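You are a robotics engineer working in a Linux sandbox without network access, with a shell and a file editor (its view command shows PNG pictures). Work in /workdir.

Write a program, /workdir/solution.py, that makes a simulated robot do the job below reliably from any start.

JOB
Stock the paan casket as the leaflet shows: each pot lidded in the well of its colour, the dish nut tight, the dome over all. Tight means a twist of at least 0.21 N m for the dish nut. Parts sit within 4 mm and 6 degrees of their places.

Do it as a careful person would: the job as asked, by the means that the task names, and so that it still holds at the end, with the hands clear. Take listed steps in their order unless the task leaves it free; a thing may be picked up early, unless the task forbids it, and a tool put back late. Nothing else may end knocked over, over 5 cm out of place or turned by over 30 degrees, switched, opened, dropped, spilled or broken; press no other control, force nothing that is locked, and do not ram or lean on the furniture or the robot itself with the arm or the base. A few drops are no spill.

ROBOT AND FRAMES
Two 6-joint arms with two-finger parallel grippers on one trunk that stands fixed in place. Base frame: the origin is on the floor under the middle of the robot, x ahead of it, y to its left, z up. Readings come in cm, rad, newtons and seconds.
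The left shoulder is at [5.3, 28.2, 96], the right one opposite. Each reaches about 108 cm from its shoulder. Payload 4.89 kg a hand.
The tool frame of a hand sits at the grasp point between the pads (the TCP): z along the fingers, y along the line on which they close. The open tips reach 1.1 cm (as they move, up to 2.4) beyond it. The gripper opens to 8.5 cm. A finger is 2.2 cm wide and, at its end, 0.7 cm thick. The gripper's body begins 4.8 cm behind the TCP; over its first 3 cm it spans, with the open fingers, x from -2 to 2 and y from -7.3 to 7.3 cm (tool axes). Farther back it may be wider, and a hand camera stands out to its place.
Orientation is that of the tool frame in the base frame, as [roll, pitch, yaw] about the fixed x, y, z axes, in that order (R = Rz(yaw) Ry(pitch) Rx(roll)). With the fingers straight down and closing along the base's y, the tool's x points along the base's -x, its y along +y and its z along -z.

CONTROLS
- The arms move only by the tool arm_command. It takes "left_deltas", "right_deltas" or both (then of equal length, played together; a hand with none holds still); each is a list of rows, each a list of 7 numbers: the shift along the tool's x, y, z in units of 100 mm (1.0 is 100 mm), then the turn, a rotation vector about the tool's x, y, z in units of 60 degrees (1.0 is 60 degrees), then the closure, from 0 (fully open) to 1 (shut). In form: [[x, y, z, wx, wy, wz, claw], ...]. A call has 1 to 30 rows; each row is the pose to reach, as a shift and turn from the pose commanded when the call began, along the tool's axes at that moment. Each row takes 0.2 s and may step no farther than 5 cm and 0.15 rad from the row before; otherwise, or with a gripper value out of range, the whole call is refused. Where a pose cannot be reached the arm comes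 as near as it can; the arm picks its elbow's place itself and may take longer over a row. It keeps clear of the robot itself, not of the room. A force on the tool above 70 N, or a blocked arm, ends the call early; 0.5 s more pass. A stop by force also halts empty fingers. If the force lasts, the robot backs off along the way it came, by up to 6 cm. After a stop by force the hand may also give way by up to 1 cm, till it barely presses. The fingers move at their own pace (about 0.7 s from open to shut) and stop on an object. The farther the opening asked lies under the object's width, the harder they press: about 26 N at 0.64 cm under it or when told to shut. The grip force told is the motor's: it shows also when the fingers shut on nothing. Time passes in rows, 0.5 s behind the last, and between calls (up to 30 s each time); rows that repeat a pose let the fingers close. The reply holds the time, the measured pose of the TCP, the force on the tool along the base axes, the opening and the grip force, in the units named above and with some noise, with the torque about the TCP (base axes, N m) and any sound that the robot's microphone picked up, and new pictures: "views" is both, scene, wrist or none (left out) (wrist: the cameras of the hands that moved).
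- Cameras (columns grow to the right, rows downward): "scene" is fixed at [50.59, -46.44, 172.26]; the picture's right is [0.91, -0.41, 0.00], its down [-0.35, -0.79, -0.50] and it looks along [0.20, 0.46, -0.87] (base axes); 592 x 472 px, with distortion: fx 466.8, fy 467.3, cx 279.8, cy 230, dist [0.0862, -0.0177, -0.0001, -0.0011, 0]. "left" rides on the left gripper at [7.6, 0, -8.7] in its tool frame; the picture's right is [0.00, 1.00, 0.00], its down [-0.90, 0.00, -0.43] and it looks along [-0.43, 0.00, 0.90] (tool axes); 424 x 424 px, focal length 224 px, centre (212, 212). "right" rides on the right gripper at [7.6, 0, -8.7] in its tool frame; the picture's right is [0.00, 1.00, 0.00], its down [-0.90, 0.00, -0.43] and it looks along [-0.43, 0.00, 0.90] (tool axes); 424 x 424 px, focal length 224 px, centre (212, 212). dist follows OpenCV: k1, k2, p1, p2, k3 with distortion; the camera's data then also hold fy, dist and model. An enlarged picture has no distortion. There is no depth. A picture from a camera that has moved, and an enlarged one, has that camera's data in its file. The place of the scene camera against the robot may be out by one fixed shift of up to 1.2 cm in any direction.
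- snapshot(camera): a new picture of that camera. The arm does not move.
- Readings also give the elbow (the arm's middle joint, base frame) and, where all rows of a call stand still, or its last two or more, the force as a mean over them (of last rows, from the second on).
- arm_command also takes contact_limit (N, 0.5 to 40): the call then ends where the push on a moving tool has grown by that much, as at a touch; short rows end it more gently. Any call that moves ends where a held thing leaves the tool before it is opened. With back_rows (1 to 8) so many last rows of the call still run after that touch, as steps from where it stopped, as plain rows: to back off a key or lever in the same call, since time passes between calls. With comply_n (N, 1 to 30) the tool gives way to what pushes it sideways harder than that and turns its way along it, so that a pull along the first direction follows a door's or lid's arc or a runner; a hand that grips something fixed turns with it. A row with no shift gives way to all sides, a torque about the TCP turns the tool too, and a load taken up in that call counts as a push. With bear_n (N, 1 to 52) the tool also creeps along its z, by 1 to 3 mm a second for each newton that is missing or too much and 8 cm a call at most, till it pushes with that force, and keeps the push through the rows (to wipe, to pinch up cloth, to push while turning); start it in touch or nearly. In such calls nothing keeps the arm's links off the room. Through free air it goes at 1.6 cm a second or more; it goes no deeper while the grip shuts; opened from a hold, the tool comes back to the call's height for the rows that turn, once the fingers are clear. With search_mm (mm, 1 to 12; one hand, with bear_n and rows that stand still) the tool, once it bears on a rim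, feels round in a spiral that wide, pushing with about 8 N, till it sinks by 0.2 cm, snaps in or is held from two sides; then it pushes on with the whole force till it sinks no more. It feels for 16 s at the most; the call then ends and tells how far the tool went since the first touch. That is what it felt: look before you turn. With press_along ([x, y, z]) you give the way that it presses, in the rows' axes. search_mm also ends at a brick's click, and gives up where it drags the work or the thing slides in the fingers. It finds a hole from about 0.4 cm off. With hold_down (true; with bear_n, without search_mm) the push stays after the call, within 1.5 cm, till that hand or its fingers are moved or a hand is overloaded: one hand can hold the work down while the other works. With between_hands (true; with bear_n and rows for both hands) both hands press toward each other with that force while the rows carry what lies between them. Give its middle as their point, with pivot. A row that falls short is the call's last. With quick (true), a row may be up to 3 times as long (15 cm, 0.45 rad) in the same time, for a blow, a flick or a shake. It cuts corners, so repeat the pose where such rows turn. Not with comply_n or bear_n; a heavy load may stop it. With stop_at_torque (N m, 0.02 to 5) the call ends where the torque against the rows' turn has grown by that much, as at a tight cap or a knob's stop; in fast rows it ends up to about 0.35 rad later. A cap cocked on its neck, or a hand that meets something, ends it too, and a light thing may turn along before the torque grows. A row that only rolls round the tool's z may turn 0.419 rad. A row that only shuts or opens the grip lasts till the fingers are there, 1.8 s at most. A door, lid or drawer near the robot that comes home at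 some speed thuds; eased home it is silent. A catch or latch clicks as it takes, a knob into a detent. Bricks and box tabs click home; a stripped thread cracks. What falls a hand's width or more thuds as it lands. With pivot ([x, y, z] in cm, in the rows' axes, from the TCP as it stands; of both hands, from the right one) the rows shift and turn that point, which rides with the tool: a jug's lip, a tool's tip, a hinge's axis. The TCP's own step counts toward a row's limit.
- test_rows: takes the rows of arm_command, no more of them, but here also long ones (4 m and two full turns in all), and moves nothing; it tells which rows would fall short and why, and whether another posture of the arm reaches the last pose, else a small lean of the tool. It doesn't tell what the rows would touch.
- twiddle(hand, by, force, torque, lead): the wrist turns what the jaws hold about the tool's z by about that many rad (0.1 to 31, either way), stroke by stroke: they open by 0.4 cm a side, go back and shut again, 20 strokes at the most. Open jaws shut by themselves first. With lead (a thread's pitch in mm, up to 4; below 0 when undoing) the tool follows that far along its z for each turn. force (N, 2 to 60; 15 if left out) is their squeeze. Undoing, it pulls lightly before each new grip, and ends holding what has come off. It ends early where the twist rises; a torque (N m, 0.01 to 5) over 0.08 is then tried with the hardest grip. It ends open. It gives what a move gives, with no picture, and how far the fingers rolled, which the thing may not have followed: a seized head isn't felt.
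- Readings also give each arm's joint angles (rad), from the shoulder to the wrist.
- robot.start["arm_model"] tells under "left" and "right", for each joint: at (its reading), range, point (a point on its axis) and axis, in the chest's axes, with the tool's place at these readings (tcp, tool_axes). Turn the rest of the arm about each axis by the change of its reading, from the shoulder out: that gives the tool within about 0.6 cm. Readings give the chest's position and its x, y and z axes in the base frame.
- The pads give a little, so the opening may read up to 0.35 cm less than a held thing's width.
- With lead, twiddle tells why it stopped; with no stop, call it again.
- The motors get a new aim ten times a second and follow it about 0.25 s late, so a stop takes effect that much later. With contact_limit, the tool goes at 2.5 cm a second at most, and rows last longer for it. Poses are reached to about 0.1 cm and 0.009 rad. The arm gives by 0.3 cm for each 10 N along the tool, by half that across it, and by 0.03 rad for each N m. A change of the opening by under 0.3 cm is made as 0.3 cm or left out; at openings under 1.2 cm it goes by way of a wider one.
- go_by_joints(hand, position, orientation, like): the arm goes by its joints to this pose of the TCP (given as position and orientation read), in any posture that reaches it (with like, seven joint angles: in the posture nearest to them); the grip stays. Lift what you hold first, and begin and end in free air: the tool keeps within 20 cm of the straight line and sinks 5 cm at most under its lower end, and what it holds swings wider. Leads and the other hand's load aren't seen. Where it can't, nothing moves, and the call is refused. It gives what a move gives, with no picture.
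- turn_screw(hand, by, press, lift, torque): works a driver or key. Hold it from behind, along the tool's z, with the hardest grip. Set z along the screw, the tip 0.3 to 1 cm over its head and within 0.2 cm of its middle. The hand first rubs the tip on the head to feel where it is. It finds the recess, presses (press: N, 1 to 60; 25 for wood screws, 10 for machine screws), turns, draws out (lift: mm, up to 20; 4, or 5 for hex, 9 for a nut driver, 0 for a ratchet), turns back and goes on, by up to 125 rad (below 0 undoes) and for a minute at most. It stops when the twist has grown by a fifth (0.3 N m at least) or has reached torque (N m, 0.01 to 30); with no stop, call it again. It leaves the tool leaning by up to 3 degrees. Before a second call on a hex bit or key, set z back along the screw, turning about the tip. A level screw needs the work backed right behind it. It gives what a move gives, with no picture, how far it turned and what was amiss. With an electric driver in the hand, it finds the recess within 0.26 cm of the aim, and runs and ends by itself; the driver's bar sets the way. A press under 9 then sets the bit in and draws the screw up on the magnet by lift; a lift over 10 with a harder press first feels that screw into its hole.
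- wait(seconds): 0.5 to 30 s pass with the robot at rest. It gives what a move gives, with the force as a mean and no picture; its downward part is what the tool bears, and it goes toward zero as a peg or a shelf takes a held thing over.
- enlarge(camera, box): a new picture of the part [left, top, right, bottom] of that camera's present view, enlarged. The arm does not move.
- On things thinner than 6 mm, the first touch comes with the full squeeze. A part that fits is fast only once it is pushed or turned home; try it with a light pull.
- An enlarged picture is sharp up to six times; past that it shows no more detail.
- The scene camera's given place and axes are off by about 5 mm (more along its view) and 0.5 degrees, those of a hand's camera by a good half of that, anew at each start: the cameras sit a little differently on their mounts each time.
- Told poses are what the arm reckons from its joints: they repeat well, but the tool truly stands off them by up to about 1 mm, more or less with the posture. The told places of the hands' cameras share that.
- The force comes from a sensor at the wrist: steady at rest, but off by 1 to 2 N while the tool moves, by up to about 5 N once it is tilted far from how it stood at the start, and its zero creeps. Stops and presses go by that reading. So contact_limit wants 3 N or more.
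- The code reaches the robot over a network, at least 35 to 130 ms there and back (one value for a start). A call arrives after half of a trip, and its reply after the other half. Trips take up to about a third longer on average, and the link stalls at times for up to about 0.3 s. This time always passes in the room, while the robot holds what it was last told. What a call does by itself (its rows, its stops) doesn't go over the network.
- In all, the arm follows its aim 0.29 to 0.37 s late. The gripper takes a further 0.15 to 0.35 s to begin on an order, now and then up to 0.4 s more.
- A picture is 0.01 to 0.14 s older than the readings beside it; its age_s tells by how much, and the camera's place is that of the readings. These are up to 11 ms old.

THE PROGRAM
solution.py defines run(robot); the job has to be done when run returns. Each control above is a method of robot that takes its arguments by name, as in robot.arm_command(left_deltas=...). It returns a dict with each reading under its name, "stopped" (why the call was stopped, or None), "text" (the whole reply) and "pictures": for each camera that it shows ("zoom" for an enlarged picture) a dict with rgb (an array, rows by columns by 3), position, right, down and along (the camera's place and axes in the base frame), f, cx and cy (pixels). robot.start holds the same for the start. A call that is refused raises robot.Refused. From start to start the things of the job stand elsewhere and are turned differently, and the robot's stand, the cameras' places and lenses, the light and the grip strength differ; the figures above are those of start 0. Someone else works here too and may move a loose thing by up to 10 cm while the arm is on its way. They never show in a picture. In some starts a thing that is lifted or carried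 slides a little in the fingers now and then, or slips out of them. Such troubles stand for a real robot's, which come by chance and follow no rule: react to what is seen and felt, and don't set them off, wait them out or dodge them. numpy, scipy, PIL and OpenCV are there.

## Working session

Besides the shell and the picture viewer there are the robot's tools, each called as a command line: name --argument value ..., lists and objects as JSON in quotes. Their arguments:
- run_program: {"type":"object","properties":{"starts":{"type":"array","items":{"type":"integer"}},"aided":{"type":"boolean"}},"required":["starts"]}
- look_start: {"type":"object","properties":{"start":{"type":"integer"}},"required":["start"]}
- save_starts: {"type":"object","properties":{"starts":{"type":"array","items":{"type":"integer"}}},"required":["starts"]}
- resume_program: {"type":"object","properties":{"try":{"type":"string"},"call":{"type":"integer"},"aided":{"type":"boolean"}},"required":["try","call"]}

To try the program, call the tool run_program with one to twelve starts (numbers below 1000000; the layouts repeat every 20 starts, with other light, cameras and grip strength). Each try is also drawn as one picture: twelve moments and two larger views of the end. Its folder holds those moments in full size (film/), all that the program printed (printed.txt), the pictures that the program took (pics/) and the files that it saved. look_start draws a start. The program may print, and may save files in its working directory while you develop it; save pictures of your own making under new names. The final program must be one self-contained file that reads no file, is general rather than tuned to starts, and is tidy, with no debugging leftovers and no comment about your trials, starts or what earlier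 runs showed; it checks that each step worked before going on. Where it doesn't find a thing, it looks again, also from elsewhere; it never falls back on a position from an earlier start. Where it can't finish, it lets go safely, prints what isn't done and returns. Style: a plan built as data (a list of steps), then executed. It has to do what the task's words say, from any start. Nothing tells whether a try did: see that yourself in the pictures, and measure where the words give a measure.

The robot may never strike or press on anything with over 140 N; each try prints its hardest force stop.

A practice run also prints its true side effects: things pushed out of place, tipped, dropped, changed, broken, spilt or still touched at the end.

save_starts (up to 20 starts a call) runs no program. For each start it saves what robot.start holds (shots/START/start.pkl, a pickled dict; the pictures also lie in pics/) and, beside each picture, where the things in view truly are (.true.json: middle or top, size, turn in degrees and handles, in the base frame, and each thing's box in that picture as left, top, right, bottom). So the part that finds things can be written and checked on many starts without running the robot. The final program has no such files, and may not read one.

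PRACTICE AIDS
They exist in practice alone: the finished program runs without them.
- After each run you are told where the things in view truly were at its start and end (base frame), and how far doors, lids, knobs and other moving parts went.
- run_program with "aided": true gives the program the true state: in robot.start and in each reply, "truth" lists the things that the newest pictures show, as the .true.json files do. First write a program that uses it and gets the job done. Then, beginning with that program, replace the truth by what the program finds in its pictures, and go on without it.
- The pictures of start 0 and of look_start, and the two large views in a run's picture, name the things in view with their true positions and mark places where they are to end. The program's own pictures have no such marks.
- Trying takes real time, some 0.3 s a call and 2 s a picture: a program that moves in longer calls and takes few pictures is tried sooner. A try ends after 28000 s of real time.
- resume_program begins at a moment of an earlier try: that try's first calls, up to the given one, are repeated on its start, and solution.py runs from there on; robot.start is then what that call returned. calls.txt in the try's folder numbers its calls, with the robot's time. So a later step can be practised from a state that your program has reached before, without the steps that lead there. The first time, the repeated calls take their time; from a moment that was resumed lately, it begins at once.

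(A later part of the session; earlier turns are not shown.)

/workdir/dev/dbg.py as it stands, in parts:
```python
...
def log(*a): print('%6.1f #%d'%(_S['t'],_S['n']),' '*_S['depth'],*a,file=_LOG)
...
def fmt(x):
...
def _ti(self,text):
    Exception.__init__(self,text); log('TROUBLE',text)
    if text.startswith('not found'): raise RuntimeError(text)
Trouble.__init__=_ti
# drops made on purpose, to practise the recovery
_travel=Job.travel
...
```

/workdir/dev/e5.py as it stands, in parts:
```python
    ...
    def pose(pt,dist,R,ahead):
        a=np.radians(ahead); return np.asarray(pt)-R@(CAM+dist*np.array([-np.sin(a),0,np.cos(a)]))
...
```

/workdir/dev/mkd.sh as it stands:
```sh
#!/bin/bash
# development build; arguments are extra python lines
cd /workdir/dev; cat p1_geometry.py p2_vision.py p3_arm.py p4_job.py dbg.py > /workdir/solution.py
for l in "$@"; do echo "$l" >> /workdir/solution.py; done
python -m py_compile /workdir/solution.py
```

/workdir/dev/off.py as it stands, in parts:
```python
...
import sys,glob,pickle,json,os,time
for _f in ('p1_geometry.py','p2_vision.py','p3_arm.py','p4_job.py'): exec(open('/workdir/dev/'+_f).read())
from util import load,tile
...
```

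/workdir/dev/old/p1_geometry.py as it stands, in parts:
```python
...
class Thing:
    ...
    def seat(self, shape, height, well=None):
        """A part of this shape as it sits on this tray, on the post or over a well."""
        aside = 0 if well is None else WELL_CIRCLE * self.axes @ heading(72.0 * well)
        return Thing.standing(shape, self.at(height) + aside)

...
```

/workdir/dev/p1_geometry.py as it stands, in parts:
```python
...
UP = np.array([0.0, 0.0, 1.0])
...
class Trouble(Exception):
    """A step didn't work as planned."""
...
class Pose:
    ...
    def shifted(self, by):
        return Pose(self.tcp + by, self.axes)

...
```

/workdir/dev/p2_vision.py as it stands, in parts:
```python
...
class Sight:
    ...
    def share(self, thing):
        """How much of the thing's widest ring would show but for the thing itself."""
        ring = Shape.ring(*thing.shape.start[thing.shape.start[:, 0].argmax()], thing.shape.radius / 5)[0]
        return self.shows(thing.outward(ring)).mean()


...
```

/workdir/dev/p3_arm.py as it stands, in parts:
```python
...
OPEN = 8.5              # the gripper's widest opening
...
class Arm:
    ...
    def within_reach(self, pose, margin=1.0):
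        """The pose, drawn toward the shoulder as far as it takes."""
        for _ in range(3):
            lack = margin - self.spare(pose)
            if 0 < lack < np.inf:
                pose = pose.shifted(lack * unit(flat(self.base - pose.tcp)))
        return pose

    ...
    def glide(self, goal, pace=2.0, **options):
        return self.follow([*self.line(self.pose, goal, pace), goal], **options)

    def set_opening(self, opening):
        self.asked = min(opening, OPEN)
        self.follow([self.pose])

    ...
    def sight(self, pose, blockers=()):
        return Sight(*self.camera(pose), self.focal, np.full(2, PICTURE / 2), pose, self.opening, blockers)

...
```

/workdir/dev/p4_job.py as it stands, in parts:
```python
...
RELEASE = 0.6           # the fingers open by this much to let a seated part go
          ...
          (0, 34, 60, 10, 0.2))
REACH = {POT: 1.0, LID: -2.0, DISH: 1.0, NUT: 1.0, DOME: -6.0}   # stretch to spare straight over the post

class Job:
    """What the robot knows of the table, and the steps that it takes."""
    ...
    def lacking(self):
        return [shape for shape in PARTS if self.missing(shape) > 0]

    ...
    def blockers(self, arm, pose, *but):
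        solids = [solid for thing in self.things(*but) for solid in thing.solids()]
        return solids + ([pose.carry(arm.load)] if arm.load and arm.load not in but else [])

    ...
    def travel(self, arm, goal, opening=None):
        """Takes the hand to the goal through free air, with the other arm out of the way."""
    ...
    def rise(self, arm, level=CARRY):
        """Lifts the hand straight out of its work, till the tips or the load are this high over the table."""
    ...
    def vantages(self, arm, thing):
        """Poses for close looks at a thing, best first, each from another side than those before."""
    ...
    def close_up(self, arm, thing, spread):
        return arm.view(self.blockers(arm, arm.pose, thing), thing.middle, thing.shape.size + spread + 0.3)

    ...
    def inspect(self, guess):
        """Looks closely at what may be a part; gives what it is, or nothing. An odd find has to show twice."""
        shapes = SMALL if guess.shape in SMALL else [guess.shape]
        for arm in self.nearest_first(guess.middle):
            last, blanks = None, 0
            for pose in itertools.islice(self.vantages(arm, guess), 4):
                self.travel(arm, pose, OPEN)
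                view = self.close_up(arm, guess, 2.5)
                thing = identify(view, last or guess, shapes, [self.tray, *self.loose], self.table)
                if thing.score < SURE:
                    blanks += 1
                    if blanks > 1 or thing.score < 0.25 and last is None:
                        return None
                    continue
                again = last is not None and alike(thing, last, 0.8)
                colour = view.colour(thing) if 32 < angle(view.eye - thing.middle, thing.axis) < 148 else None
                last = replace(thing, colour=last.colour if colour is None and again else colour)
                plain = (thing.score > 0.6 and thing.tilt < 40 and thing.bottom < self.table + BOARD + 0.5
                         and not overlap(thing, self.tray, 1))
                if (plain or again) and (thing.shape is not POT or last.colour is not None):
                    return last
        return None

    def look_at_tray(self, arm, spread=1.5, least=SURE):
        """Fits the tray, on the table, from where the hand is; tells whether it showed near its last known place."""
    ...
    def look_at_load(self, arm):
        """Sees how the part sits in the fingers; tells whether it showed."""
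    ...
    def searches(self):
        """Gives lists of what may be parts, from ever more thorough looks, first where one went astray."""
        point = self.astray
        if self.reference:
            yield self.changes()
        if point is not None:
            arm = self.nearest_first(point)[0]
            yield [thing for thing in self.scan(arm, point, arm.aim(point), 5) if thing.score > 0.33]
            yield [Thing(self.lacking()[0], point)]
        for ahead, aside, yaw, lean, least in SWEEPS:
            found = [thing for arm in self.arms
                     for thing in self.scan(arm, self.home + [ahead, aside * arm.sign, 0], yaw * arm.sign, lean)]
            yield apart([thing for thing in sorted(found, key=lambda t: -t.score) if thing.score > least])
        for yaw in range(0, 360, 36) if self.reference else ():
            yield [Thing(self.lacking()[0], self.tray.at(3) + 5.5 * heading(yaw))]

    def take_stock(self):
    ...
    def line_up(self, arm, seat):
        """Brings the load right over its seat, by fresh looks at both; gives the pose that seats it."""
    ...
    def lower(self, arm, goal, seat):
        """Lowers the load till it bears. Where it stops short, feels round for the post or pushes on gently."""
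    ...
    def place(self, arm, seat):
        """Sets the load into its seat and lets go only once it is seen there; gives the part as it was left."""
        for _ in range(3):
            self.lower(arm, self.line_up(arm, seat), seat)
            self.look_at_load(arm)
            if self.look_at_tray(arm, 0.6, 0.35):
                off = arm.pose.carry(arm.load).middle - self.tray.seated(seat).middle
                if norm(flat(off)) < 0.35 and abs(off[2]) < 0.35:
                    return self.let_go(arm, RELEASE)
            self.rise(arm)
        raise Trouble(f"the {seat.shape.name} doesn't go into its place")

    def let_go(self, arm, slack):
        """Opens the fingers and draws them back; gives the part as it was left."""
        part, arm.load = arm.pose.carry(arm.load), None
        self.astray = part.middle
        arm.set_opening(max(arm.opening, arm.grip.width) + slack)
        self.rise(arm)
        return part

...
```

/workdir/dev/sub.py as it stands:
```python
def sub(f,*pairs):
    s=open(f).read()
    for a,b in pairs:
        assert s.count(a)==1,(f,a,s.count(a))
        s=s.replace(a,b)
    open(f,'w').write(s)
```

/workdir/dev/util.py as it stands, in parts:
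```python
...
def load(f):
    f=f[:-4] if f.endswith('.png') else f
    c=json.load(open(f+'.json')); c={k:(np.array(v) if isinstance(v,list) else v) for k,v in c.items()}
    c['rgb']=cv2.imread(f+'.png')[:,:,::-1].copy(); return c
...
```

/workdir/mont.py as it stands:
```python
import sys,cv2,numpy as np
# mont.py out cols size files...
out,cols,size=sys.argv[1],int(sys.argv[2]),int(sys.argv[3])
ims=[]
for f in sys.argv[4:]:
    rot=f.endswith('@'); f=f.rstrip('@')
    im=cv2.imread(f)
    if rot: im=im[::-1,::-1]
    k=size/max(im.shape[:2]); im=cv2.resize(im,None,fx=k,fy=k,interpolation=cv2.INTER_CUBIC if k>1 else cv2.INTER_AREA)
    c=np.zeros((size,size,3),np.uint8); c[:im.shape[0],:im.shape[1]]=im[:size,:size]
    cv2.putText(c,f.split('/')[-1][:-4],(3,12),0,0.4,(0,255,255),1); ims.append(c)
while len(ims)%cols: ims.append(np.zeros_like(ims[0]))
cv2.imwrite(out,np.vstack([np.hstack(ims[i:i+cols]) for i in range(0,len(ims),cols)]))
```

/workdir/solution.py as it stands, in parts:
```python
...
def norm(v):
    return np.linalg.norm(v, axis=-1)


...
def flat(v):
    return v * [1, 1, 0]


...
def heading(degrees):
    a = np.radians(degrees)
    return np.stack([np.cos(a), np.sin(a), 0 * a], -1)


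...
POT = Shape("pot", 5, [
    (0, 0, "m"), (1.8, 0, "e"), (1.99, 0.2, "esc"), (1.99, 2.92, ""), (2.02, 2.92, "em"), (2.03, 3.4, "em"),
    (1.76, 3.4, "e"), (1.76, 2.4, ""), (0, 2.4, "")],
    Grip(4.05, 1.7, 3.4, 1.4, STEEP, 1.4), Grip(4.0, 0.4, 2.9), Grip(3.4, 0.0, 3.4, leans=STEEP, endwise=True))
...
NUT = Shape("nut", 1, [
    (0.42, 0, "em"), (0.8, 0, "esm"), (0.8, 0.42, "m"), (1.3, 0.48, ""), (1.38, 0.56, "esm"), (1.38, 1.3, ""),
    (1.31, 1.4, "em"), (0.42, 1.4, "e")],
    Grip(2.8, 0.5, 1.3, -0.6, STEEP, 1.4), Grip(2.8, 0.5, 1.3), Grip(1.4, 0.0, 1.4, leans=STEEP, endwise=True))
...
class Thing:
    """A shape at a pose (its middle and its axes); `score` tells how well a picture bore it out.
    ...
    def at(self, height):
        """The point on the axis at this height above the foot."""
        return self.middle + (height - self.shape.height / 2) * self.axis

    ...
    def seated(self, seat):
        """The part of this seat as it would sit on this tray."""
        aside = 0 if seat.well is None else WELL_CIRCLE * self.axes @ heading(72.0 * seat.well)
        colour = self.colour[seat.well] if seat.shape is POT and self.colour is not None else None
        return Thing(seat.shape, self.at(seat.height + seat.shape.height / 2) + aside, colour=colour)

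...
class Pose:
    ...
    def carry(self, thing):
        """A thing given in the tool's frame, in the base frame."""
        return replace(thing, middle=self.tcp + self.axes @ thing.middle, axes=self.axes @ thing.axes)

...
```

```bash
cd /workdir/runs; for d in 028_* ; do echo "== $d"; awk '/> place .* seat:nut/{f=1} f{print} /> confirm/{f=0}' $d/log.txt | grep -v "opening\|look .*<tray" | cut -c1-230 | tail -7; done | head -90
```

```text
== 028_start2010
 955.5 #412    load <nut [77.79  0.74 87.8 ] t0 s0.79> in hand [-0.02 -0.04  1.93] [ 0.01  0.01 -1.  ] o 2.8 
 955.5 #412     = line_up ([77.77  0.74 87.5 ] yaw22 lean1)
 957.4 #413      . arm_command [[contact_limit 6]] [77.8, 0.77, 88.76] F [-0.4, 0.0, -0.2] T [-0.03, -0.09, 0.0] o 2.81  
 960.5 #414      . arm_command [[contact_limit 4]] [77.83, 0.76, 87.37] F [-0.2, -0.2, 0.2] T [0.0, -0.05, 0.01] o 2.81 stopped in row 12 (right hand): the force on the tool changed by as much as was asked; the commanded pose now 
 960.5 #414     = lower -0.16
 960.5 #415   load <nut [77.78  0.72 85.43] t0 s0.75> in hand [-0.03 -0.04  1.93] [ 0.01  0.01 -1.  ] o 2.8 
 966.3 #418  > confirm right <nut [77.78  0.72 85.43] t0 s0.75> seat:nut
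== 028_start2011
== 028_start2012
 937.8 #409    load <nut [79.   -1.2  87.65] t0 s0.72> in hand [ 0.15 -0.04  2.11] [-0.7   0.01 -0.71] o 2.6 
 937.8 #409     = line_up ([77.7  -1.69 87.21] yaw20 lean44)
 939.7 #410      . arm_command [[contact_limit 6]] [77.58, -1.77, 88.52] F [-1.2, 0.0, -1.8] T [-0.02, -0.31, 0.05] o 2.6  
 942.6 #411      . arm_command [[contact_limit 4]] [77.53, -1.69, 87.21] F [-0.1, -0.9, -1.5] T [0.1, -0.21, 0.12] o 2.6 stopped in row 12 (right hand): the force on the tool changed by as much as was asked; the commanded pose now
 942.6 #411     = lower -0.01
 942.6 #412   load <nut [78.93 -1.26 85.56] t0 s0.70> in hand [ 0.14 -0.04  2.12] [-0.7   0.01 -0.72] o 2.6 
 948.2 #415  > confirm right <nut [78.93 -1.26 85.56] t0 s0.70> seat:nut
== 028_start2013
 953.7 #412    load <nut [75.43  5.14 87.77] t0 s0.63> in hand [ 0.12 -0.06  2.26] [-0.85 -0.01 -0.53] o 2.6 
 953.7 #412     = line_up ([73.69  4.41 86.79] yaw25 lean58)
 955.9 #413      . arm_command [[contact_limit 6]] [73.65, 4.35, 88.02] F [0.8, 0.7, -1.4] T [0.02, -0.02, -0.12] o 2.6  
 959.2 #414      . arm_command [[contact_limit 4]] [73.64, 4.31, 86.65] F [1.3, 1.2, -1.3] T [0.02, -0.11, -0.2] o 2.6 stopped in row 14 (right hand): the force on the tool changed by as much as was asked; the commanded pose now  
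 959.2 #414     = lower -0.06
 959.2 #415   load <nut [75.47  5.14 85.46] t0 s0.65> in hand [ 0.1  -0.05  2.31] [-0.85 -0.01 -0.52] o 2.6 
 964.8 #418  > confirm right <nut [75.47  5.14 85.46] t0 s0.65> seat:nut
== 028_start2014
 803.3 #359    load <nut [73.67 -5.76 87.74] t0 s0.79> in hand [-0.3  -0.04  2.27] [-0.47 -0.02 -0.88] o 2.6 
 803.3 #359     = line_up ([72.37 -6.05 87.36] yaw18 lean28)
 805.5 #360      . arm_command [[contact_limit 6]] [72.32, -6.02, 88.62] F [1.1, 0.9, 0.6] T [-0.16, 0.15, -0.03] o 2.59  
 808.9 #361      . arm_command [[contact_limit 4]] [72.33, -6.02, 87.33] F [0.6, 0.8, 1.4] T [-0.12, -0.04, -0.05] o 2.59 stopped in row 14 (right hand): the force on the tool changed by as much as was asked; the commanded pose no
 808.9 #361     = lower -0.07
 808.9 #362   load <nut [73.65 -5.7  85.45] t0 s0.79> in hand [-0.29 -0.04  2.24] [-0.47 -0.02 -0.88] o 2.6 
 814.6 #365  > confirm right <nut [73.65 -5.7  85.45] t0 s0.79> seat:nut
== 028_start2015
 711.2 #345    load <nut [76.85 -9.07 87.75] t0 s0.79> in hand [-0.05 -0.11  1.78] [ 0.01 -0.   -1.  ] o 2.8 
 711.2 #345     = line_up ([76.81 -9.   87.35] yaw15 lean0)
 713.1 #346      . arm_command [[contact_limit 6]] [76.85, -8.98, 88.55] F [0.7, 0.0, -0.8] T [0.02, 0.08, 0.03] o 2.81  
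 716.2 #347      . arm_command [[contact_limit 4]] [76.85, -9.04, 87.25] F [0.7, 0.3, 0.1] T [-0.04, 0.12, 0.0] o 2.81 stopped in row 13 (right hand): the force on the tool changed by as much as was asked; the commanded pose now  
 716.2 #347     = lower -0.13
 716.2 #348   load <nut [76.89 -9.14 85.46] t0 s0.70> in hand [-0.05 -0.11  1.79] [ 0.01 -0.   -1.  ] o 2.8 
 721.3 #351  > confirm right <nut [76.89 -9.14 85.46] t0 s0.70> seat:nut
== 028_start2016
 740.2 #348     = line_up ([70.45  2.28 87.97] yaw25 lean9)
 742.2 #349      . arm_command [[contact_limit 6]] [70.39, 2.29, 89.27] F [0.1, 0.0, 1.5] T [-0.01, 0.03, 0.02] o 2.6  
 744.9 #350      . arm_command [[contact_limit 4]] [70.42, 2.3, 88.33] F [0.3, -0.2, 2.1] T [0.02, 0.01, 0.03] o 2.6 stopped in row 11 (right hand): the force on the tool changed by as much as was asked; the commanded pose now  
 749.8 #351      . arm_command [[bear_n 8] [search_mm 3] [press_along [0.15 0.00 0.99]]] [70.58, 2.32, 87.76] F [0.0, 0.0, 2.5] T [0.02, 0.02, 0.02] o 2.6 stopped in row 5 (right hand): it sank and bears again, or is held from two
 749.8 #351     = lower -0.23
 749.8 #352   load <nut [70.99  2.6  85.43] t1 s0.74> in hand [-0.11  0.14  2.4 ] [-0.14  0.   -0.99] o 2.6 
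 754.9 #355  > confirm right <nut [70.99  2.6  85.43] t1 s0.74> seat:nut
== 028_start2017
 785.1 #371     = line_up ([76.05  8.97 87.38] yaw27 lean1)
 787.1 #372      . arm_command [[contact_limit 6]] [75.99, 8.99, 88.73] F [0.0, -0.1, -0.7] T [0.03, 0.0, 0.06] o 2.81  
 789.8 #373      . arm_command [[contact_limit 4]] [76.03, 9.04, 87.77] F [0.3, 0.2, -0.7] T [0.05, 0.02, 0.03] o 2.81 stopped in row 11 (right hand): the force on the tool changed by as much as was asked; the commanded pose now  
 807.5 #374      . arm_command [[bear_n 8] [search_mm 3] [press_along [-0.01 -0.01 1.00]]] [75.73, 8.9, 87.13] F [4.7, -6.8, 8.3] T [-0.05, -0.07, 0.07] o 2.77  ['the right tool went since the first touch: [-0.3, -0.15, -0.12]']
 807.5 #374     = lower -0.26
 807.5 #375   load <nut [75.71  8.87 85.48] t1 s0.74> in hand [0.02 0.02 1.67] [ 0.01  0.01 -1.  ] o 2.8 
 813.7 #378  > confirm right <nut [75.71  8.87 85.48] t1 s0.74> seat:nut
== 028_start2018
 774.1 #368     = line_up ([82.61  1.05 87.48] yaw21 lean1)
 776.0 #369      . arm_command [[contact_limit 6]] [82.62, 0.98, 88.8] F [-0.6, -0.5, -0.2] T [0.05, -0.08, 0.01] o 2.56  
 778.7 #370      . arm_command [[contact_limit 4]] [82.65, 1.01, 87.76] F [-0.7, -0.3, -0.8] T [0.07, -0.1, 0.02] o 2.56 stopped in row 11 (right hand): the force on the tool changed by as much as was asked; the commanded pose now
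 796.4 #371      . arm_command [[bear_n 8] [search_mm 3] [press_along [-0.02 -0.02 1.00]]] [82.54, 1.2, 87.18] F [-0.9, -6.0, 7.2] T [-0.07, -0.07, 0.04] o 2.56  ['the right tool went since the first touch: [-0.11, 0.18, -0.08]']
 796.4 #371     = lower -0.34
 796.4 #372   load <nut [82.5   1.2  85.41] t0 s0.70> in hand [ 0.02 -0.05  1.78] [ 0.02  0.01 -1.  ] o 2.6 
 802.1 #375  > confirm right <nut [82.51  1.2  85.41] t0 s0.70> seat:nut
== 028_start2019
 771.4 #350     = line_up ([65.69 -5.02 87.73] yaw21 lean9)
 773.4 #351      . arm_command [[contact_limit 6]] [65.65, -5.03, 89.07] F [-0.4, 0.0, -0.9] T [0.0, -0.09, 0.0] o 2.6  
 776.2 #352      . arm_command [[contact_limit 4]] [65.66, -5.05, 88.11] F [0.0, 0.5, 0.4] T [-0.05, -0.04, 0.0] o 2.6 stopped in row 11 (right hand): the force on the tool changed by as much as was asked; the commanded pose now  
 779.4 #353      . arm_command [[bear_n 8] [search_mm 3] [press_along [0.16 0.01 0.99]]] [65.73, -5.03, 87.57] F [0.1, 0.3, 0.6] T [0.02, -0.1, -0.04] o 2.6 stopped in row 5 (right hand): it sank and bears again, or is held from t
 779.4 #353     = lower -0.18
 779.4 #354   load <nut [66.15 -4.8  85.37] t1 s0.75> in hand [-0.05  0.05  2.21] [-0.15  0.   -0.99] o 2.6 
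 784.6 #357  > confirm right <nut [66.15 -4.8  85.37] t1 s0.75> seat:nut
```

```bash
cd /workdir/dev; cat > /tmp/e.py <<'E'
from sub import sub
sub('p4_job.py',
('''        """Sets the load into its seat and lets go only once it is seen there; gives the part as it was left."""
        for _ in range(3):
            self.lower(arm, self.line_up(arm, seat), seat)
            self.look_at_load(arm)
            if self.look_at_tray(arm, 0.6, 0.35):
                off = arm.pose.carry(arm.load).middle - self.tray.seated(seat).middle
                if norm(flat(off)) < 0.35 and abs(off[2]) < 0.35:
                    return self.let_go(arm, RELEASE)
            self.rise(arm)
''','''        """Sets the load into its seat and lets go only once it is seen there; gives the part as it was left.

        A nut that rests at the height of the thread is let go at once: it may have caught, and would lift the tray.
        """
        def within(aside):
            off = arm.pose.carry(arm.load).middle - self.tray.seated(seat).middle
            return norm(flat(off)) < aside and abs(off[2]) < 0.35

        for _ in range(3):
            self.lower(arm, self.line_up(arm, seat), seat)
            self.look_at_load(arm)
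            if seat.shape is NUT and within(0.8) or self.look_at_tray(arm, 0.6, 0.35) and within(0.35):
                return self.let_go(arm, RELEASE)
            self.rise(arm)
'''),
('''        for yaw in range(0, 360, 36) if self.reference else ():
            yield [Thing(self.lacking()[0], self.tray.at(3) + 5.5 * heading(yaw))]
''','''        for (radius, height, first), fifth in itertools.product(NOOKS, range(5)) if self.reference else ():
            aside = radius * self.tray.axes @ heading(first + 72 * fifth)
            yield [Thing(self.lacking()[0], self.tray.at(height) + aside)]
'''),
('''REACH = {POT''','''NOOKS = ((6.5, 1.5, 36), (5.5, 3.0, 0))         # radius, height and bearing of looks between the wells and at them
REACH = {POT'''))
E
./py /tmp/e.py; cd ../runs; ls -d 02[1-7]* 03[01]*; for d in 023* 024* 025* 026* 027*; do echo == $d; tail -3 $d/solution.py | cut -c1-150; cat $d/printed.txt | head -5 | cut -c1-150; done; ls 028_start2015/*.pkl 028_start2010/*.pkl 028_start2018/*.pkl | tr '\n' ' '; head -3 028_start2015/calls.txt
```

```text
021_start1018
022_start2000
022_start2001
022_start2002
022_start2003
022_start2004
022_start2005
022_start2006
022_start2007
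022_start2008
022_start2009
023_start2007
024_start2007
025_start2007
026_start2007
027_start2007
030_start3001
031_start3001
== 023_start2007
RESUME='/workdir/runs/022_start2007/state_479_s7.pkl'
MAXCALLS=1400
MAXCPU=1500
screw the nut on tight: the nut can't be taken as it lies
screw the nut on tight: the nut can't be taken as it lies
screw the nut on tight: the nut can't be taken as it lies
screw the nut on tight: the nut can't be taken as it lies
screw the nut on tight: the nut can't be taken as it lies
== 024_start2007
RESUME='/workdir/runs/022_start2007/state_479_s7.pkl'
MAXCALLS=1400
MAXCPU=1500
k()
    ~~~~~~~~~~~~~~~^^
  File "solution.py", line 1988, in _ts
    return _stock(self)
  File "solution.py", line 1379, in take_stock
== 025_start2007
RESUME='/workdir/runs/022_start2007/state_479_s7.pkl'
MAXCALLS=1400
MAXCPU=1500
screw the nut on tight: the nut can't be taken as it lies
screw the nut on tight: the nut can't be taken as it lies
screw the nut on tight: the nut can't be taken as it lies
screw the nut on tight: the nut can't be taken as it lies
screw the nut on tight: the nut can't be taken as it lies
== 026_start2007
RESUME='/workdir/runs/025_start2007/state_609_s7.pkl'
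MAXCALLS=1600
MAXCPU=1500
screw the nut on tight: the nut can't be taken as it lies
screw the nut on tight: the nut can't be taken as it lies
screw the nut on tight: the nut can't be taken as it lies
screw the nut on tight: the nut can't be taken as it lies
screw the nut on tight: the nut can't be taken as it lies
== 027_start2007
RESUME='/workdir/runs/025_start2007/state_609_s7.pkl'
MAXCALLS=1600
MAXCPU=1500
screw the nut on tight: the fingers didn't close on a part 2.8 cm wide
done at 2287.6 s, calls 872 cpu 119
028_start2010/state_0_s0.pkl 028_start2010/state_107_s4.pkl 028_start2010/state_139_s4.pkl 028_start2010/state_15_s2.pkl 028_start2010/state_163_s4.pkl 028_start2010/state_177_s4.pkl 028_start2010/state_223_s4.pkl 028_start2010/state_247_s5.pkl 028_start2010/state_272_s5.pkl 028_start2010/state_27_s3.pkl 028_start2010/state_296_s5.pkl 028_start2010/state_320_s5.pkl 028_start2010/state_345_s5.pkl 028_start2010/state_371_s6.pkl 028_start2010/state_397_s7.pkl 028_start2010/state_436_s8.pkl 028_start2010/state_436_s9.pkl 028_start2010/state_461_s10.pkl 028_start2010/state_5_s1.pkl 028_start2010/state_67_s4.pkl 028_start2010/state_92_s4.pkl 028_start2015/state_0_s0.pkl 028_start2015/state_108_s4.pkl 028_start2015/state_132_s4.pkl 028_start2015/state_157_s4.pkl 028_start2015/state_15_s2.pkl 028_start2015/state_181_s5.pkl 028_start2015/state_207_s5.pkl 028_start2015/state_231_s5.pkl 028_start2015/state_255_s5.pkl 028_start2015/state_279_s5.pkl 028_start2015/state_27_s3.pkl 028_start2015/state_303_s6.pkl 028_start2015/state_330_s7.pkl 028_start2015/state_369_s8.pkl 028_start2015/state_369_s9.pkl 028_start2015/state_392_s10.pkl 028_start2015/state_5_s1.pkl 028_start2015/state_60_s4.pkl 028_start2015/state_84_s4.pkl 028_start2018/state_0_s0.pkl 028_start2018/state_107_s4.pkl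 028_start2018/state_131_s4.pkl 028_start2018/state_155_s4.pkl 028_start2018/state_15_s2.pkl 028_start2018/state_180_s4.pkl 028_start2018/state_205_s5.pkl 028_start2018/state_230_s5.pkl 028_start2018/state_254_s5.pkl 028_start2018/state_278_s5.pkl 028_start2018/state_28_s3.pkl 028_start2018/state_302_s5.pkl 028_start2018/state_327_s6.pkl 028_start2018/state_353_s7.pkl 028_start2018/state_393_s8.pkl 028_start2018/state_404_s9.pkl 028_start2018/state_426_s10.pkl 028_start2018/state_5_s1.pkl 028_start2018/state_64_s4.pkl 028_start2018/state_73_s4.pkl 1 3.5 s arm_command
2 7.2 s arm_command
3 7.2 s snapshot
```

```bash
cd /workdir/dev; cat >> dbg.py <<'E'
_tr0=Job.travel
def _tr2(self,arm,goal,opening=None):
    if 'NOOK' in globals() and arm.load and arm.load.shape is NUT and norm(flat(goal.tcp-self.tray.middle))<9 and not _S.get('nooked'):
        _S['nooked']=True
        way=max((self.tray.axes@heading(36+72*k) for k in range(5)),key=lambda w:w@heading(NOOK))
        pose=goal.shifted(flat(self.tray.middle+7.35*way-goal.carry(arm.load).middle))
        _travel(self,arm,arm.within_reach(pose,0.3))
        arm.glide(arm.pose.shifted(-3*UP),0.5)
        log('DROP ON PURPOSE',fmt(arm.pose.carry(arm.load)),'tray',self.tray.middle); print('drop nut',_S['n'])
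        arm.set_opening(arm.opening+0.5); arm.glide(arm.pose.shifted(4*UP),1.0); arm.set_opening(0)
        raise Trouble('dropped on purpose')
    return _tr0(self,arm,goal,opening)
Job.travel=_tr2
E
./mkd.sh "RESUME='/workdir/runs/028_start2015/state_330_s7.pkl'" "NOOK=20" "MAXCALLS=1600" "MAXCPU=2500"; sed -n 328,332p ../runs/028_start2015/calls.txt
```

```text
328 680.3 s arm_command
329 680.3 s enlarge
330 680.6 s enlarge
331 685.2 s arm_command
332 685.3 s snapshot
```

resume_program --try "028_start2015" --call 330

```text
start 2015: the program ran to its end; ended at 4574 s after 753 calls; force stops 0; side effects: none; picture: runs/033_start2015/film.png
truly, at the start (base frame, cm): paan casket tray middle [76.8, -9.0, 80.6], turned -147.0 degrees; white pot middle [72.2, -26.8, 78.5], turned -126.0 degrees; pot lid middle [64.5, 14.5, 78.0], turned -90.0 degrees; blue pot middle [68.1, -50.9, 78.5], turned 36.0 degrees; pot lid middle [82.2, 9.8, 78.0], turned -86.0 degrees; red pot middle [64.8, -29.5, 78.5], turned -122.0 degrees; pot lid middle [71.5, 16.8, 78.0], turned -51.0 degrees; green pot middle [79.6, -27.1, 78.5], turned 57.0 degrees; pot lid middle [76.5, 8.0, 78.0], turned -90.0 degrees; yellow pot middle [64.4, -40.4, 78.5], turned 6.0 degrees; pot lid middle [84.2, 18.8, 77.7], turned -26.0 degrees; leaf dish middle [81.6, -42.9, 77.5], turned 85.0 degrees; casket dome middle [74.1, 30.9, 83.8], turned -2.0 degrees; dish nut middle [61.8, -48.8, 77.5], turned 157.0 degrees; dome board middle [72.0, 20.0, 76.4], turned -90.0 degrees; pot board middle [70.2, -41.3, 76.4], turned -89.0 degrees
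truly, at the end (base frame, cm): paan casket tray middle [76.8, -9.0, 80.6], turned -147.0 degrees; white pot middle [79.5, -13.1, 78.2], turned -4.0 degrees; pot lid middle [77.0, -4.1, 80.5], turned -124.0 degrees; blue pot middle [81.6, -7.8, 78.2], turned 73.0 degrees; pot lid middle [81.5, -7.8, 80.5], turned -85.0 degrees; red pot middle [77.0, -4.1, 78.2], turned -33.0 degrees; pot lid middle [73.7, -12.8, 80.5], turned 11.0 degrees; green pot middle [72.2, -7.2, 78.2], turned 21.0 degrees; pot lid middle [72.3, -7.2, 80.5], turned -95.0 degrees; yellow pot middle [73.7, -12.8, 78.2], turned 54.0 degrees; pot lid middle [79.5, -13.0, 80.5], turned -52.0 degrees; leaf dish middle [76.8, -8.9, 83.2], turned 99.0 degrees; casket dome middle [74.1, 30.9, 83.8], turned -2.0 degrees; pot board middle [70.2, -41.3, 76.4], turned -89.0 degrees
drop nut 343
screw the nut on tight: dropped on purpose
screw the nut on tight: not found: nut
screw the nut on tight: not found: nut
screw the nut on tight: not found: nut
screw the nut on tight: not found: nut
screw the nut on tight: not found: nut
screw the nut on tight: not found: nut
screw the nut on tight: not found: nut
not done screw the nut on tight
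```

```bash
cd /workdir/runs/033_start2015; grep -n "DROP\|SOUND\|TROUBLE\|> inspect\|  = \|identify\|changed" log.txt | cut -c1-210 | head -90
```

```text
11: 712.7 #343    DROP ON PURPOSE <nut [81.48 -3.38 84.62] t0 s0.71> tray [76.89 -9.1  80.79]
14: 717.5 #346    TROUBLE dropped on purpose
20: 736.0 #353   changed [[ 61.87 -48.3   77.51] [ 60.27 -49.5   77.51] [ 62.07 -50.3   77.51] [ 62.67 -46.5   77.51] [ 60.07 -47.5   77.51]] truth []
24: 736.0 #358  > inspect <nut [ 58.55 -48.11  77.5 ] t83 s0.28>
25: 750.6 #360   identify <nut [ 59.17 -45.44  79.28] t68 s0.33>  cpu 6
26: 765.4 #363   identify <pot [ 57.24 -51.03  79.14] t80 s0.47>  cpu 7
27: 778.9 #366   identify <nut [ 58.13 -47.88  78.94] t76 s0.38>  cpu 6
28: 778.9 #366    = None 
29: 778.9 #366  > inspect <nut [ 60.   -51.21  77.77] t85 s0.23>
30: 788.9 #368   identify <pot [ 58.31 -48.02  78.93] t112 s0.33>  cpu 6
31: 799.1 #370   identify <nut [ 58.54 -48.71  76.87] t79 s0.32>  cpu 6
32: 799.1 #370    = None 
35: 810.8 #372  > inspect <nut [81.49 -3.22 79.01] t0 s0.00>
36: 815.2 #374   identify <nut [81.06 -4.94 77.54] t42 s0.62>  cpu 17
37: 840.0 #377   identify <nut [80.91 -4.69 77.37] t43 s0.37>  cpu 1
38: 845.9 #379   identify <nut [80.77 -4.69 78.37] t148 s0.28>  cpu 15
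39: 845.9 #379    = None 
52: 889.2 #390  > inspect <nut [88.08 33.36 77.29] t49 s0.42>
53: 894.5 #392   identify <nut [87.53 30.28 77.96] t63 s0.27>  cpu 6
54: 904.4 #394   identify <nut [87.55 31.32 77.85] t119 s0.20>  cpu 5
55: 904.4 #394    = None 
68: 959.4 #413  > inspect <nut [80.9  -4.04 77.67] t0 s0.00>
69: 970.3 #417   identify <nut [80.92 -4.9  77.61] t42 s0.73>  cpu 1
70: 975.3 #419   identify <nut [80.98 -4.79 77.64] t43 s0.18>  cpu 1
71: 983.0 #422   identify <nut [80.9  -4.53 77.03] t43 s0.18>  cpu 14
72: 983.0 #422    = None 
73: 983.0 #422  > inspect <nut [73.27 -3.68 77.67] t0 s0.00>
74:1004.6 #425   identify <nut [76.97 -3.15 76.47] t27 s0.06>  cpu 18
75:1004.6 #425    = None 
76:1004.6 #425  > inspect <nut [ 70.57 -10.83  77.67] t0 s0.00>
77:1025.5 #427   identify <nut [ 73.06 -13.48  76.73] t171 s0.00>  cpu 18
78:1025.5 #427    = None 
79:1025.5 #427  > inspect <nut [ 76.54 -15.6   77.67] t0 s0.00>
80:1047.8 #429   identify <nut [ 79.78 -14.21  76.92] t161 s0.12>  cpu 18
81:1047.8 #429    = None 
82:1047.8 #429  > inspect <nut [ 82.92 -11.41  77.67] t0 s0.00>
83:1070.3 #431   identify <nut [82.67 -8.64 77.51] t17 s0.14>  cpu 19
84:1070.3 #431    = None 
85:1070.3 #431  > inspect <nut [82.15 -7.66 79.17] t0 s0.00>
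86:1091.8 #433   identify <nut [82.15 -7.66 79.17] t0 s0.00>  cpu 16
87:1091.8 #433    = None 
88:1091.8 #433  > inspect <nut [77.1  -3.62 79.17] t0 s0.00>
89:1110.7 #435   identify <nut [ 79.25 -11.44  84.24] t115 s0.18>  cpu 16
90:1110.7 #435    = None 
91:1110.7 #435  > inspect <nut [71.7  -7.17 79.17] t0 s0.00>
92:1132.4 #437   identify <nut [71.3  -7.23 79.42] t7 s0.13>  cpu 17
93:1132.4 #437    = None 
94:1132.4 #437  > inspect <nut [ 73.4  -13.4   79.17] t0 s0.00>
95:1152.7 #439   identify <nut [ 73.4  -13.4   79.17] t0 s0.00>  cpu 17
96:1152.7 #439    = None 
97:1152.7 #439  > inspect <nut [ 79.86 -13.71  79.17] t0 s0.00>
98:1174.3 #441   identify <nut [ 79.92 -13.81  79.15] t13 s0.10>  cpu 19
99:1174.3 #441    = None 
100:1174.3 #441  TROUBLE not found: nut
105:1214.1 #448   changed [[ 61.78 -48.9   77.51] [ 59.78 -48.9   77.51] [ 62.58 -47.1   77.51] [ 62.58 -50.7   77.51] [ 60.58 -50.7   77.51]] truth []
110:1214.1 #453  > inspect <nut [ 59.71 -46.65  80.29] t93 s0.22>
111:1226.1 #455   identify <pot [ 57.14 -45.34  81.74] t122 s0.29>  cpu 6
112:1236.1 #457   identify <lid [ 57.37 -45.03  79.46] t114 s0.31>  cpu 6
113:1236.1 #457    = None 
114:1236.1 #457  > inspect <nut [ 58.61 -48.51  76.69] t84 s0.27>
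115:1246.4 #459   identify <nut [ 58.91 -45.94  78.52] t67 s0.37>  cpu 6
116:1256.5 #461   identify <pot [ 57.69 -47.79  77.18] t92 s0.00>  cpu 6
117:1256.5 #461    = None 
118:1256.5 #461  > inspect <nut [ 59.94 -52.39  78.98] t93 s0.24>
119:1266.8 #463   identify <nut [ 55.76 -50.58  80.47] t129 s0.40>  cpu 6
120:1277.0 #465   identify <lid [ 57.67 -52.01  77.58] t113 s0.40>  cpu 6
121:1277.0 #465    = None 
124:1288.2 #467  > inspect <nut [81.49 -3.22 79.01] t0 s0.00>
125:1292.4 #469   identify <nut [80.99 -4.9  77.55] t42 s0.65>  cpu 17
126:1317.0 #472   identify <nut [80.89 -4.69 77.39] t43 s0.38>  cpu 1
127:1322.9 #474   identify <nut [80.66 -4.66 78.66] t143 s0.27>  cpu 14
128:1322.9 #474    = None 
141:1365.8 #485  > inspect <nut [87.95 32.52 77.28] t48 s0.37>
142:1371.5 #487   identify <nut [87.34 30.21 78.37] t62 s0.26>  cpu 6
143:1381.5 #489   identify <nut [87.6  30.93 77.7 ] t118 s0.25>  cpu 6
144:1381.5 #489    = None 
145:1381.5 #489  > inspect <nut [86.29 31.3  77.48] t65 s0.34>
146:1395.9 #492   identify <pot [85.06 28.77 79.02] t80 s0.25>  cpu 6
147:1405.9 #494   identify <nut [87.41 30.19 78.09] t58 s0.24>  cpu 6
148:1405.9 #494    = None 
161:1461.6 #513  > inspect <nut [80.9  -4.06 77.68] t0 s0.00>
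162:1471.1 #516   identify <nut [80.94 -4.87 77.59] t42 s0.73>  cpu 1
163:1476.2 #518   identify <nut [81.05 -4.84 77.56] t42 s0.18>  cpu 1
164:1484.0 #521   identify <nut [80.9  -4.63 77.27] t43 s0.27>  cpu 16
165:1484.0 #521    = None 
166:1484.0 #521  > inspect <nut [73.27 -3.71 77.68] t0 s0.00>
167:1507.0 #524   identify <nut [76.12 -3.15 77.53] t29 s0.24>  cpu 17
168:1507.0 #524    = None 
169:1507.0 #524  > inspect <nut [ 70.58 -10.86  77.68] t0 s0.00>
170:1527.1 #526   identify <pot [ 62.62 -10.75  83.21] t121 s0.00>  cpu 15
```

View /workdir/runs/033_start2015/film.png

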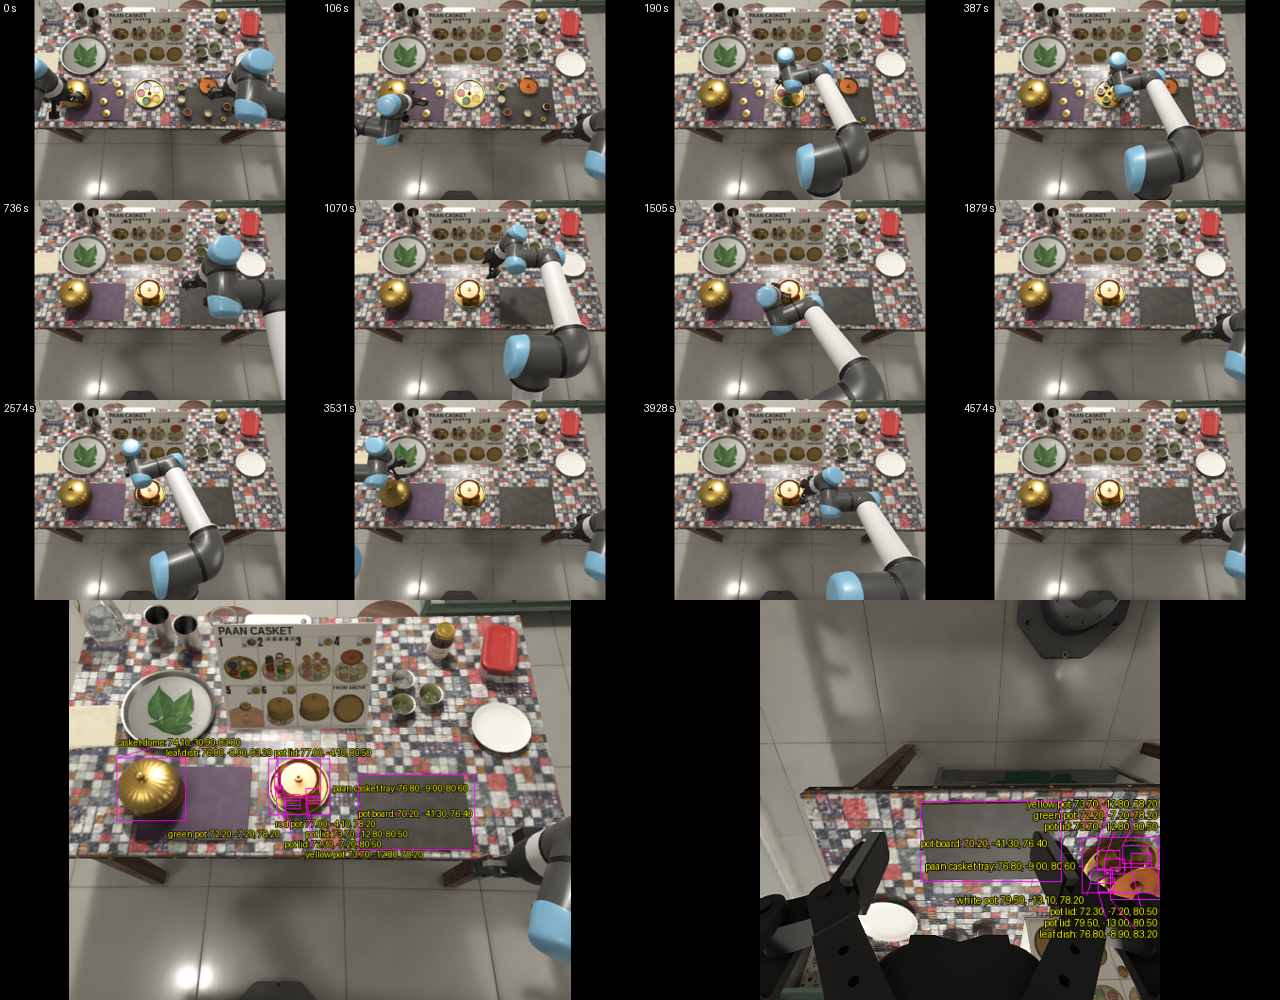

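```bash
cd /workdir/runs/033_start2015; ls v0374* v0377* v0379* v0417* v0419* v0422*; cd /workdir/dev; ./py ../mont.py /tmp/m3.png 3 424 $(for n in 0374 0377 0379 0417 0419 0422; do echo ../runs/033_start2015/v${n}_id.jpg; done)
```

```text
v0374_id.jpg
v0377_id.jpg
v0379_id.jpg
v0417_id.jpg
v0419_id.jpg
v0422_id.jpg
```

View /tmp/m3.png

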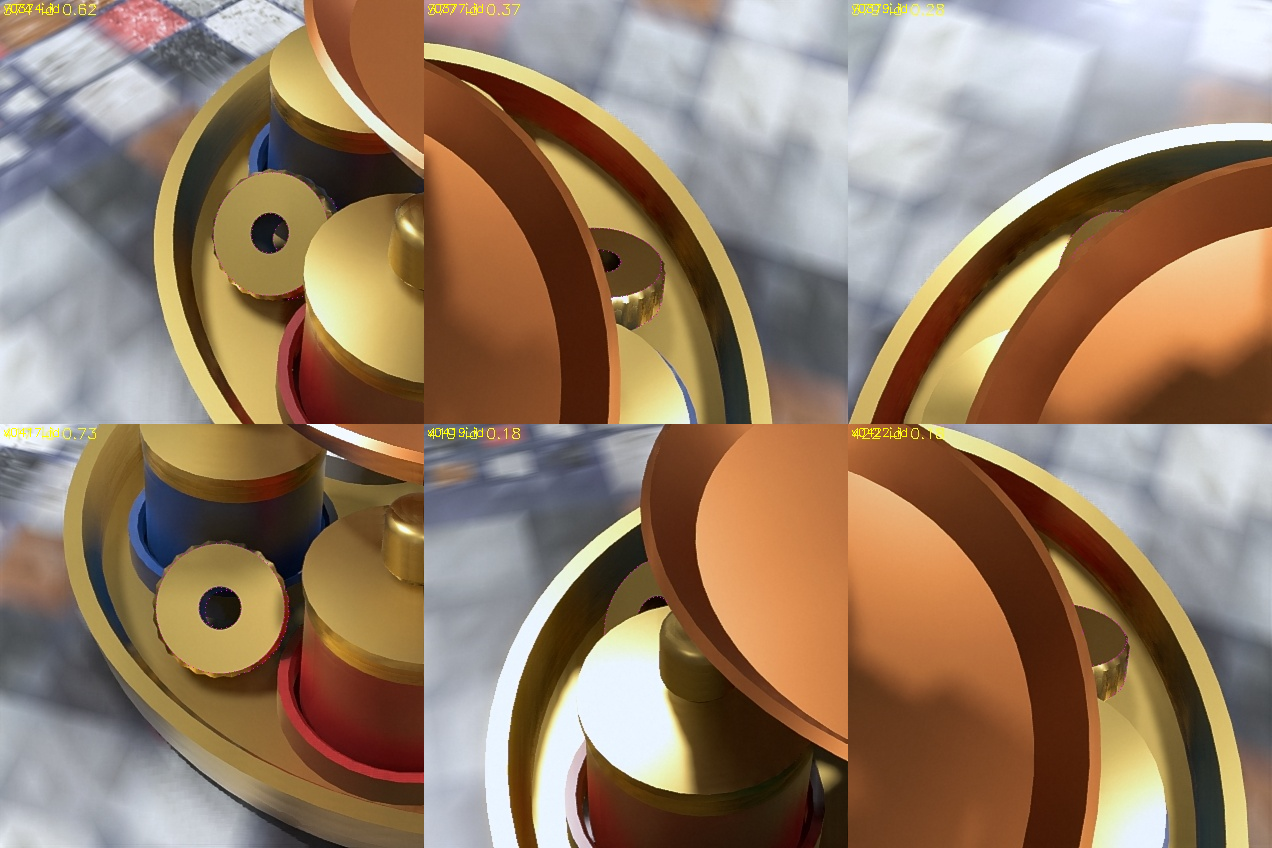

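```bash
cd /workdir/dev; cat > /tmp/e.py <<'E'
from sub import sub
sub('p4_job.py',
('''        """Looks closely at what may be a part; gives what it is, or nothing. An odd find has to show twice."""
''','''        """Looks closely at what may be a part; gives what it is, or nothing.

        An odd find has to show twice, unless it is hidden from the other sides.
        """
'''),
('''            last, blanks = None, 0
            for pose in itertools.islice(self.vantages(arm, guess), 4):
                self.travel(arm, pose, OPEN)
                view = self.close_up(arm, guess, 2.5)
''','''            last, blanks, poses = None, 0, list(itertools.islice(self.vantages(arm, guess), 4))
            while poses:
                self.travel(arm, poses.pop(0), OPEN)
                view = self.close_up(arm, guess, 2.5)
'''),
('''                if (plain or again) and (thing.shape is not POT or last.colour is not None):
''','''                poses = [pose for pose in poses if arm.sight(pose, self.blockers(arm, pose, guess)).share(last) > 0.45]
                sure = plain or again or not poses and thing.score > 0.55
                if sure and (thing.shape is not POT or last.colour is not None):
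'''))
sub('dbg.py',("""    if text.startswith('not found'): raise RuntimeError(text)
""",""))
E
./py /tmp/e.py; ls ../runs/033_start2015/*.pkl | head; awk 'length>120' p?_*.py; sed -n 8,22p ../runs/033_start2015/log.txt | cut -c1-160; sed -n 344,353p ../runs/033_start2015/calls.txt
```

```text
../runs/033_start2015/state_330_s7.pkl
../runs/033_start2015/state_351_s7.pkl
../runs/033_start2015/state_446_s7.pkl
../runs/033_start2015/state_550_s7.pkl
../runs/033_start2015/state_657_s7.pkl
../runs/033_start2015/state_769_s7.pkl
../runs/033_start2015/state_870_s7.pkl
../runs/033_start2015/state_980_s7.pkl
 699.1 #338     opening 0.00 -> 2.8
 702.4 #340   load <nut [ 61.83 -49.19  87.81] t1 s0.71> in hand [ 0.05 -0.11  1.83] [ 0.   -0.01 -1.  ] o 2.8 
 702.4 #340  > place right seat:nut
 712.7 #343    DROP ON PURPOSE <nut [81.48 -3.38 84.62] t0 s0.71> tray [76.89 -9.1  80.79]
 714.0 #344      opening 3.30 -> 3.4
 717.5 #346      opening 0.00 -> 0.0
 717.5 #346    TROUBLE dropped on purpose
 717.5 #346  > recover
 718.4 #347     opening 0.00 -> 0.0
 718.4 #347   > find_tray
 731.9 #351    look right <tray [76.84 -9.11 80.82] t0 s0.68> moved [ 0.04  0.07 -0.12] 
 731.9 #351  > changes
 736.0 #353   changed [[ 61.87 -48.3   77.51] [ 60.27 -49.5   77.51] [ 62.07 -50.3   77.51] [ 62.67 -46.5   77.51] [ 60.07 -47.5   77.51]] truth []
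 736.0 #358    cand <nut [ 58.55 -48.11  77.5 ] t83 s0.28> 
 736.0 #358    cand <nut [ 60.   -51.21  77.77] t85 s0.23> 
344 714.0 s arm_command
345 716.1 s arm_command
346 717.5 s arm_command
347 718.4 s arm_command
348 722.0 s arm_command
349 722.0 s snapshot
350 731.9 s arm_command
351 731.9 s enlarge
352 736.0 s arm_command
353 736.1 s snapshot
```

```bash
cd /workdir/dev; ./mkd.sh "RESUME='/workdir/runs/033_start2015/state_351_s7.pkl'" "MAXCALLS=1300" "MAXCPU=1500"
```

```text
(no output)
```

resume_program --try "033_start2015" --call 351

```text
start 2015: the program ran to its end; ended at 1920 s after 396 calls; force stops 0; side effects: none; picture: runs/034_start2015/film.png
truly, at the start (base frame, cm): paan casket tray middle [76.8, -9.0, 80.6], turned -147.0 degrees; white pot middle [72.2, -26.8, 78.5], turned -126.0 degrees; pot lid middle [64.5, 14.5, 78.0], turned -90.0 degrees; blue pot middle [68.1, -50.9, 78.5], turned 36.0 degrees; pot lid middle [82.2, 9.8, 78.0], turned -86.0 degrees; red pot middle [64.8, -29.5, 78.5], turned -122.0 degrees; pot lid middle [71.5, 16.8, 78.0], turned -51.0 degrees; green pot middle [79.6, -27.1, 78.5], turned 57.0 degrees; pot lid middle [76.5, 8.0, 78.0], turned -90.0 degrees; yellow pot middle [64.4, -40.4, 78.5], turned 6.0 degrees; pot lid middle [84.2, 18.8, 77.7], turned -26.0 degrees; leaf dish middle [81.6, -42.9, 77.5], turned 85.0 degrees; casket dome middle [74.1, 30.9, 83.8], turned -2.0 degrees; dish nut middle [61.8, -48.8, 77.5], turned 157.0 degrees; dome board middle [72.0, 20.0, 76.4], turned -90.0 degrees; pot board middle [70.2, -41.3, 76.4], turned -89.0 degrees
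truly, at the end (base frame, cm): paan casket tray middle [76.8, -9.0, 80.6], turned -166.0 degrees; pot lid middle [78.6, -4.5, 80.5], turned -79.0 degrees; red pot middle [78.6, -4.5, 78.2], turned -138.0 degrees; pot lid middle [72.6, -11.6, 80.5], turned -8.0 degrees; green pot middle [73.0, -5.8, 78.2], turned 1.0 degrees; pot lid middle [73.0, -5.8, 80.5], turned -114.0 degrees; yellow pot middle [72.6, -11.6, 78.2], turned 35.0 degrees; leaf dish middle [76.7, -9.0, 83.2], turned 78.0 degrees; casket dome middle [76.7, -9.0, 83.5], turned -31.0 degrees; dish nut middle [76.8, -9.0, 84.7], turned 20.0 degrees; pot board middle [70.2, -41.3, 76.4], turned -89.0 degrees
screw the nut on tight: the nut can't be taken as it lies
screw the nut on tight: the nut can't be taken as it lies
done at 1920.4 s, calls 747 cpu 273
```

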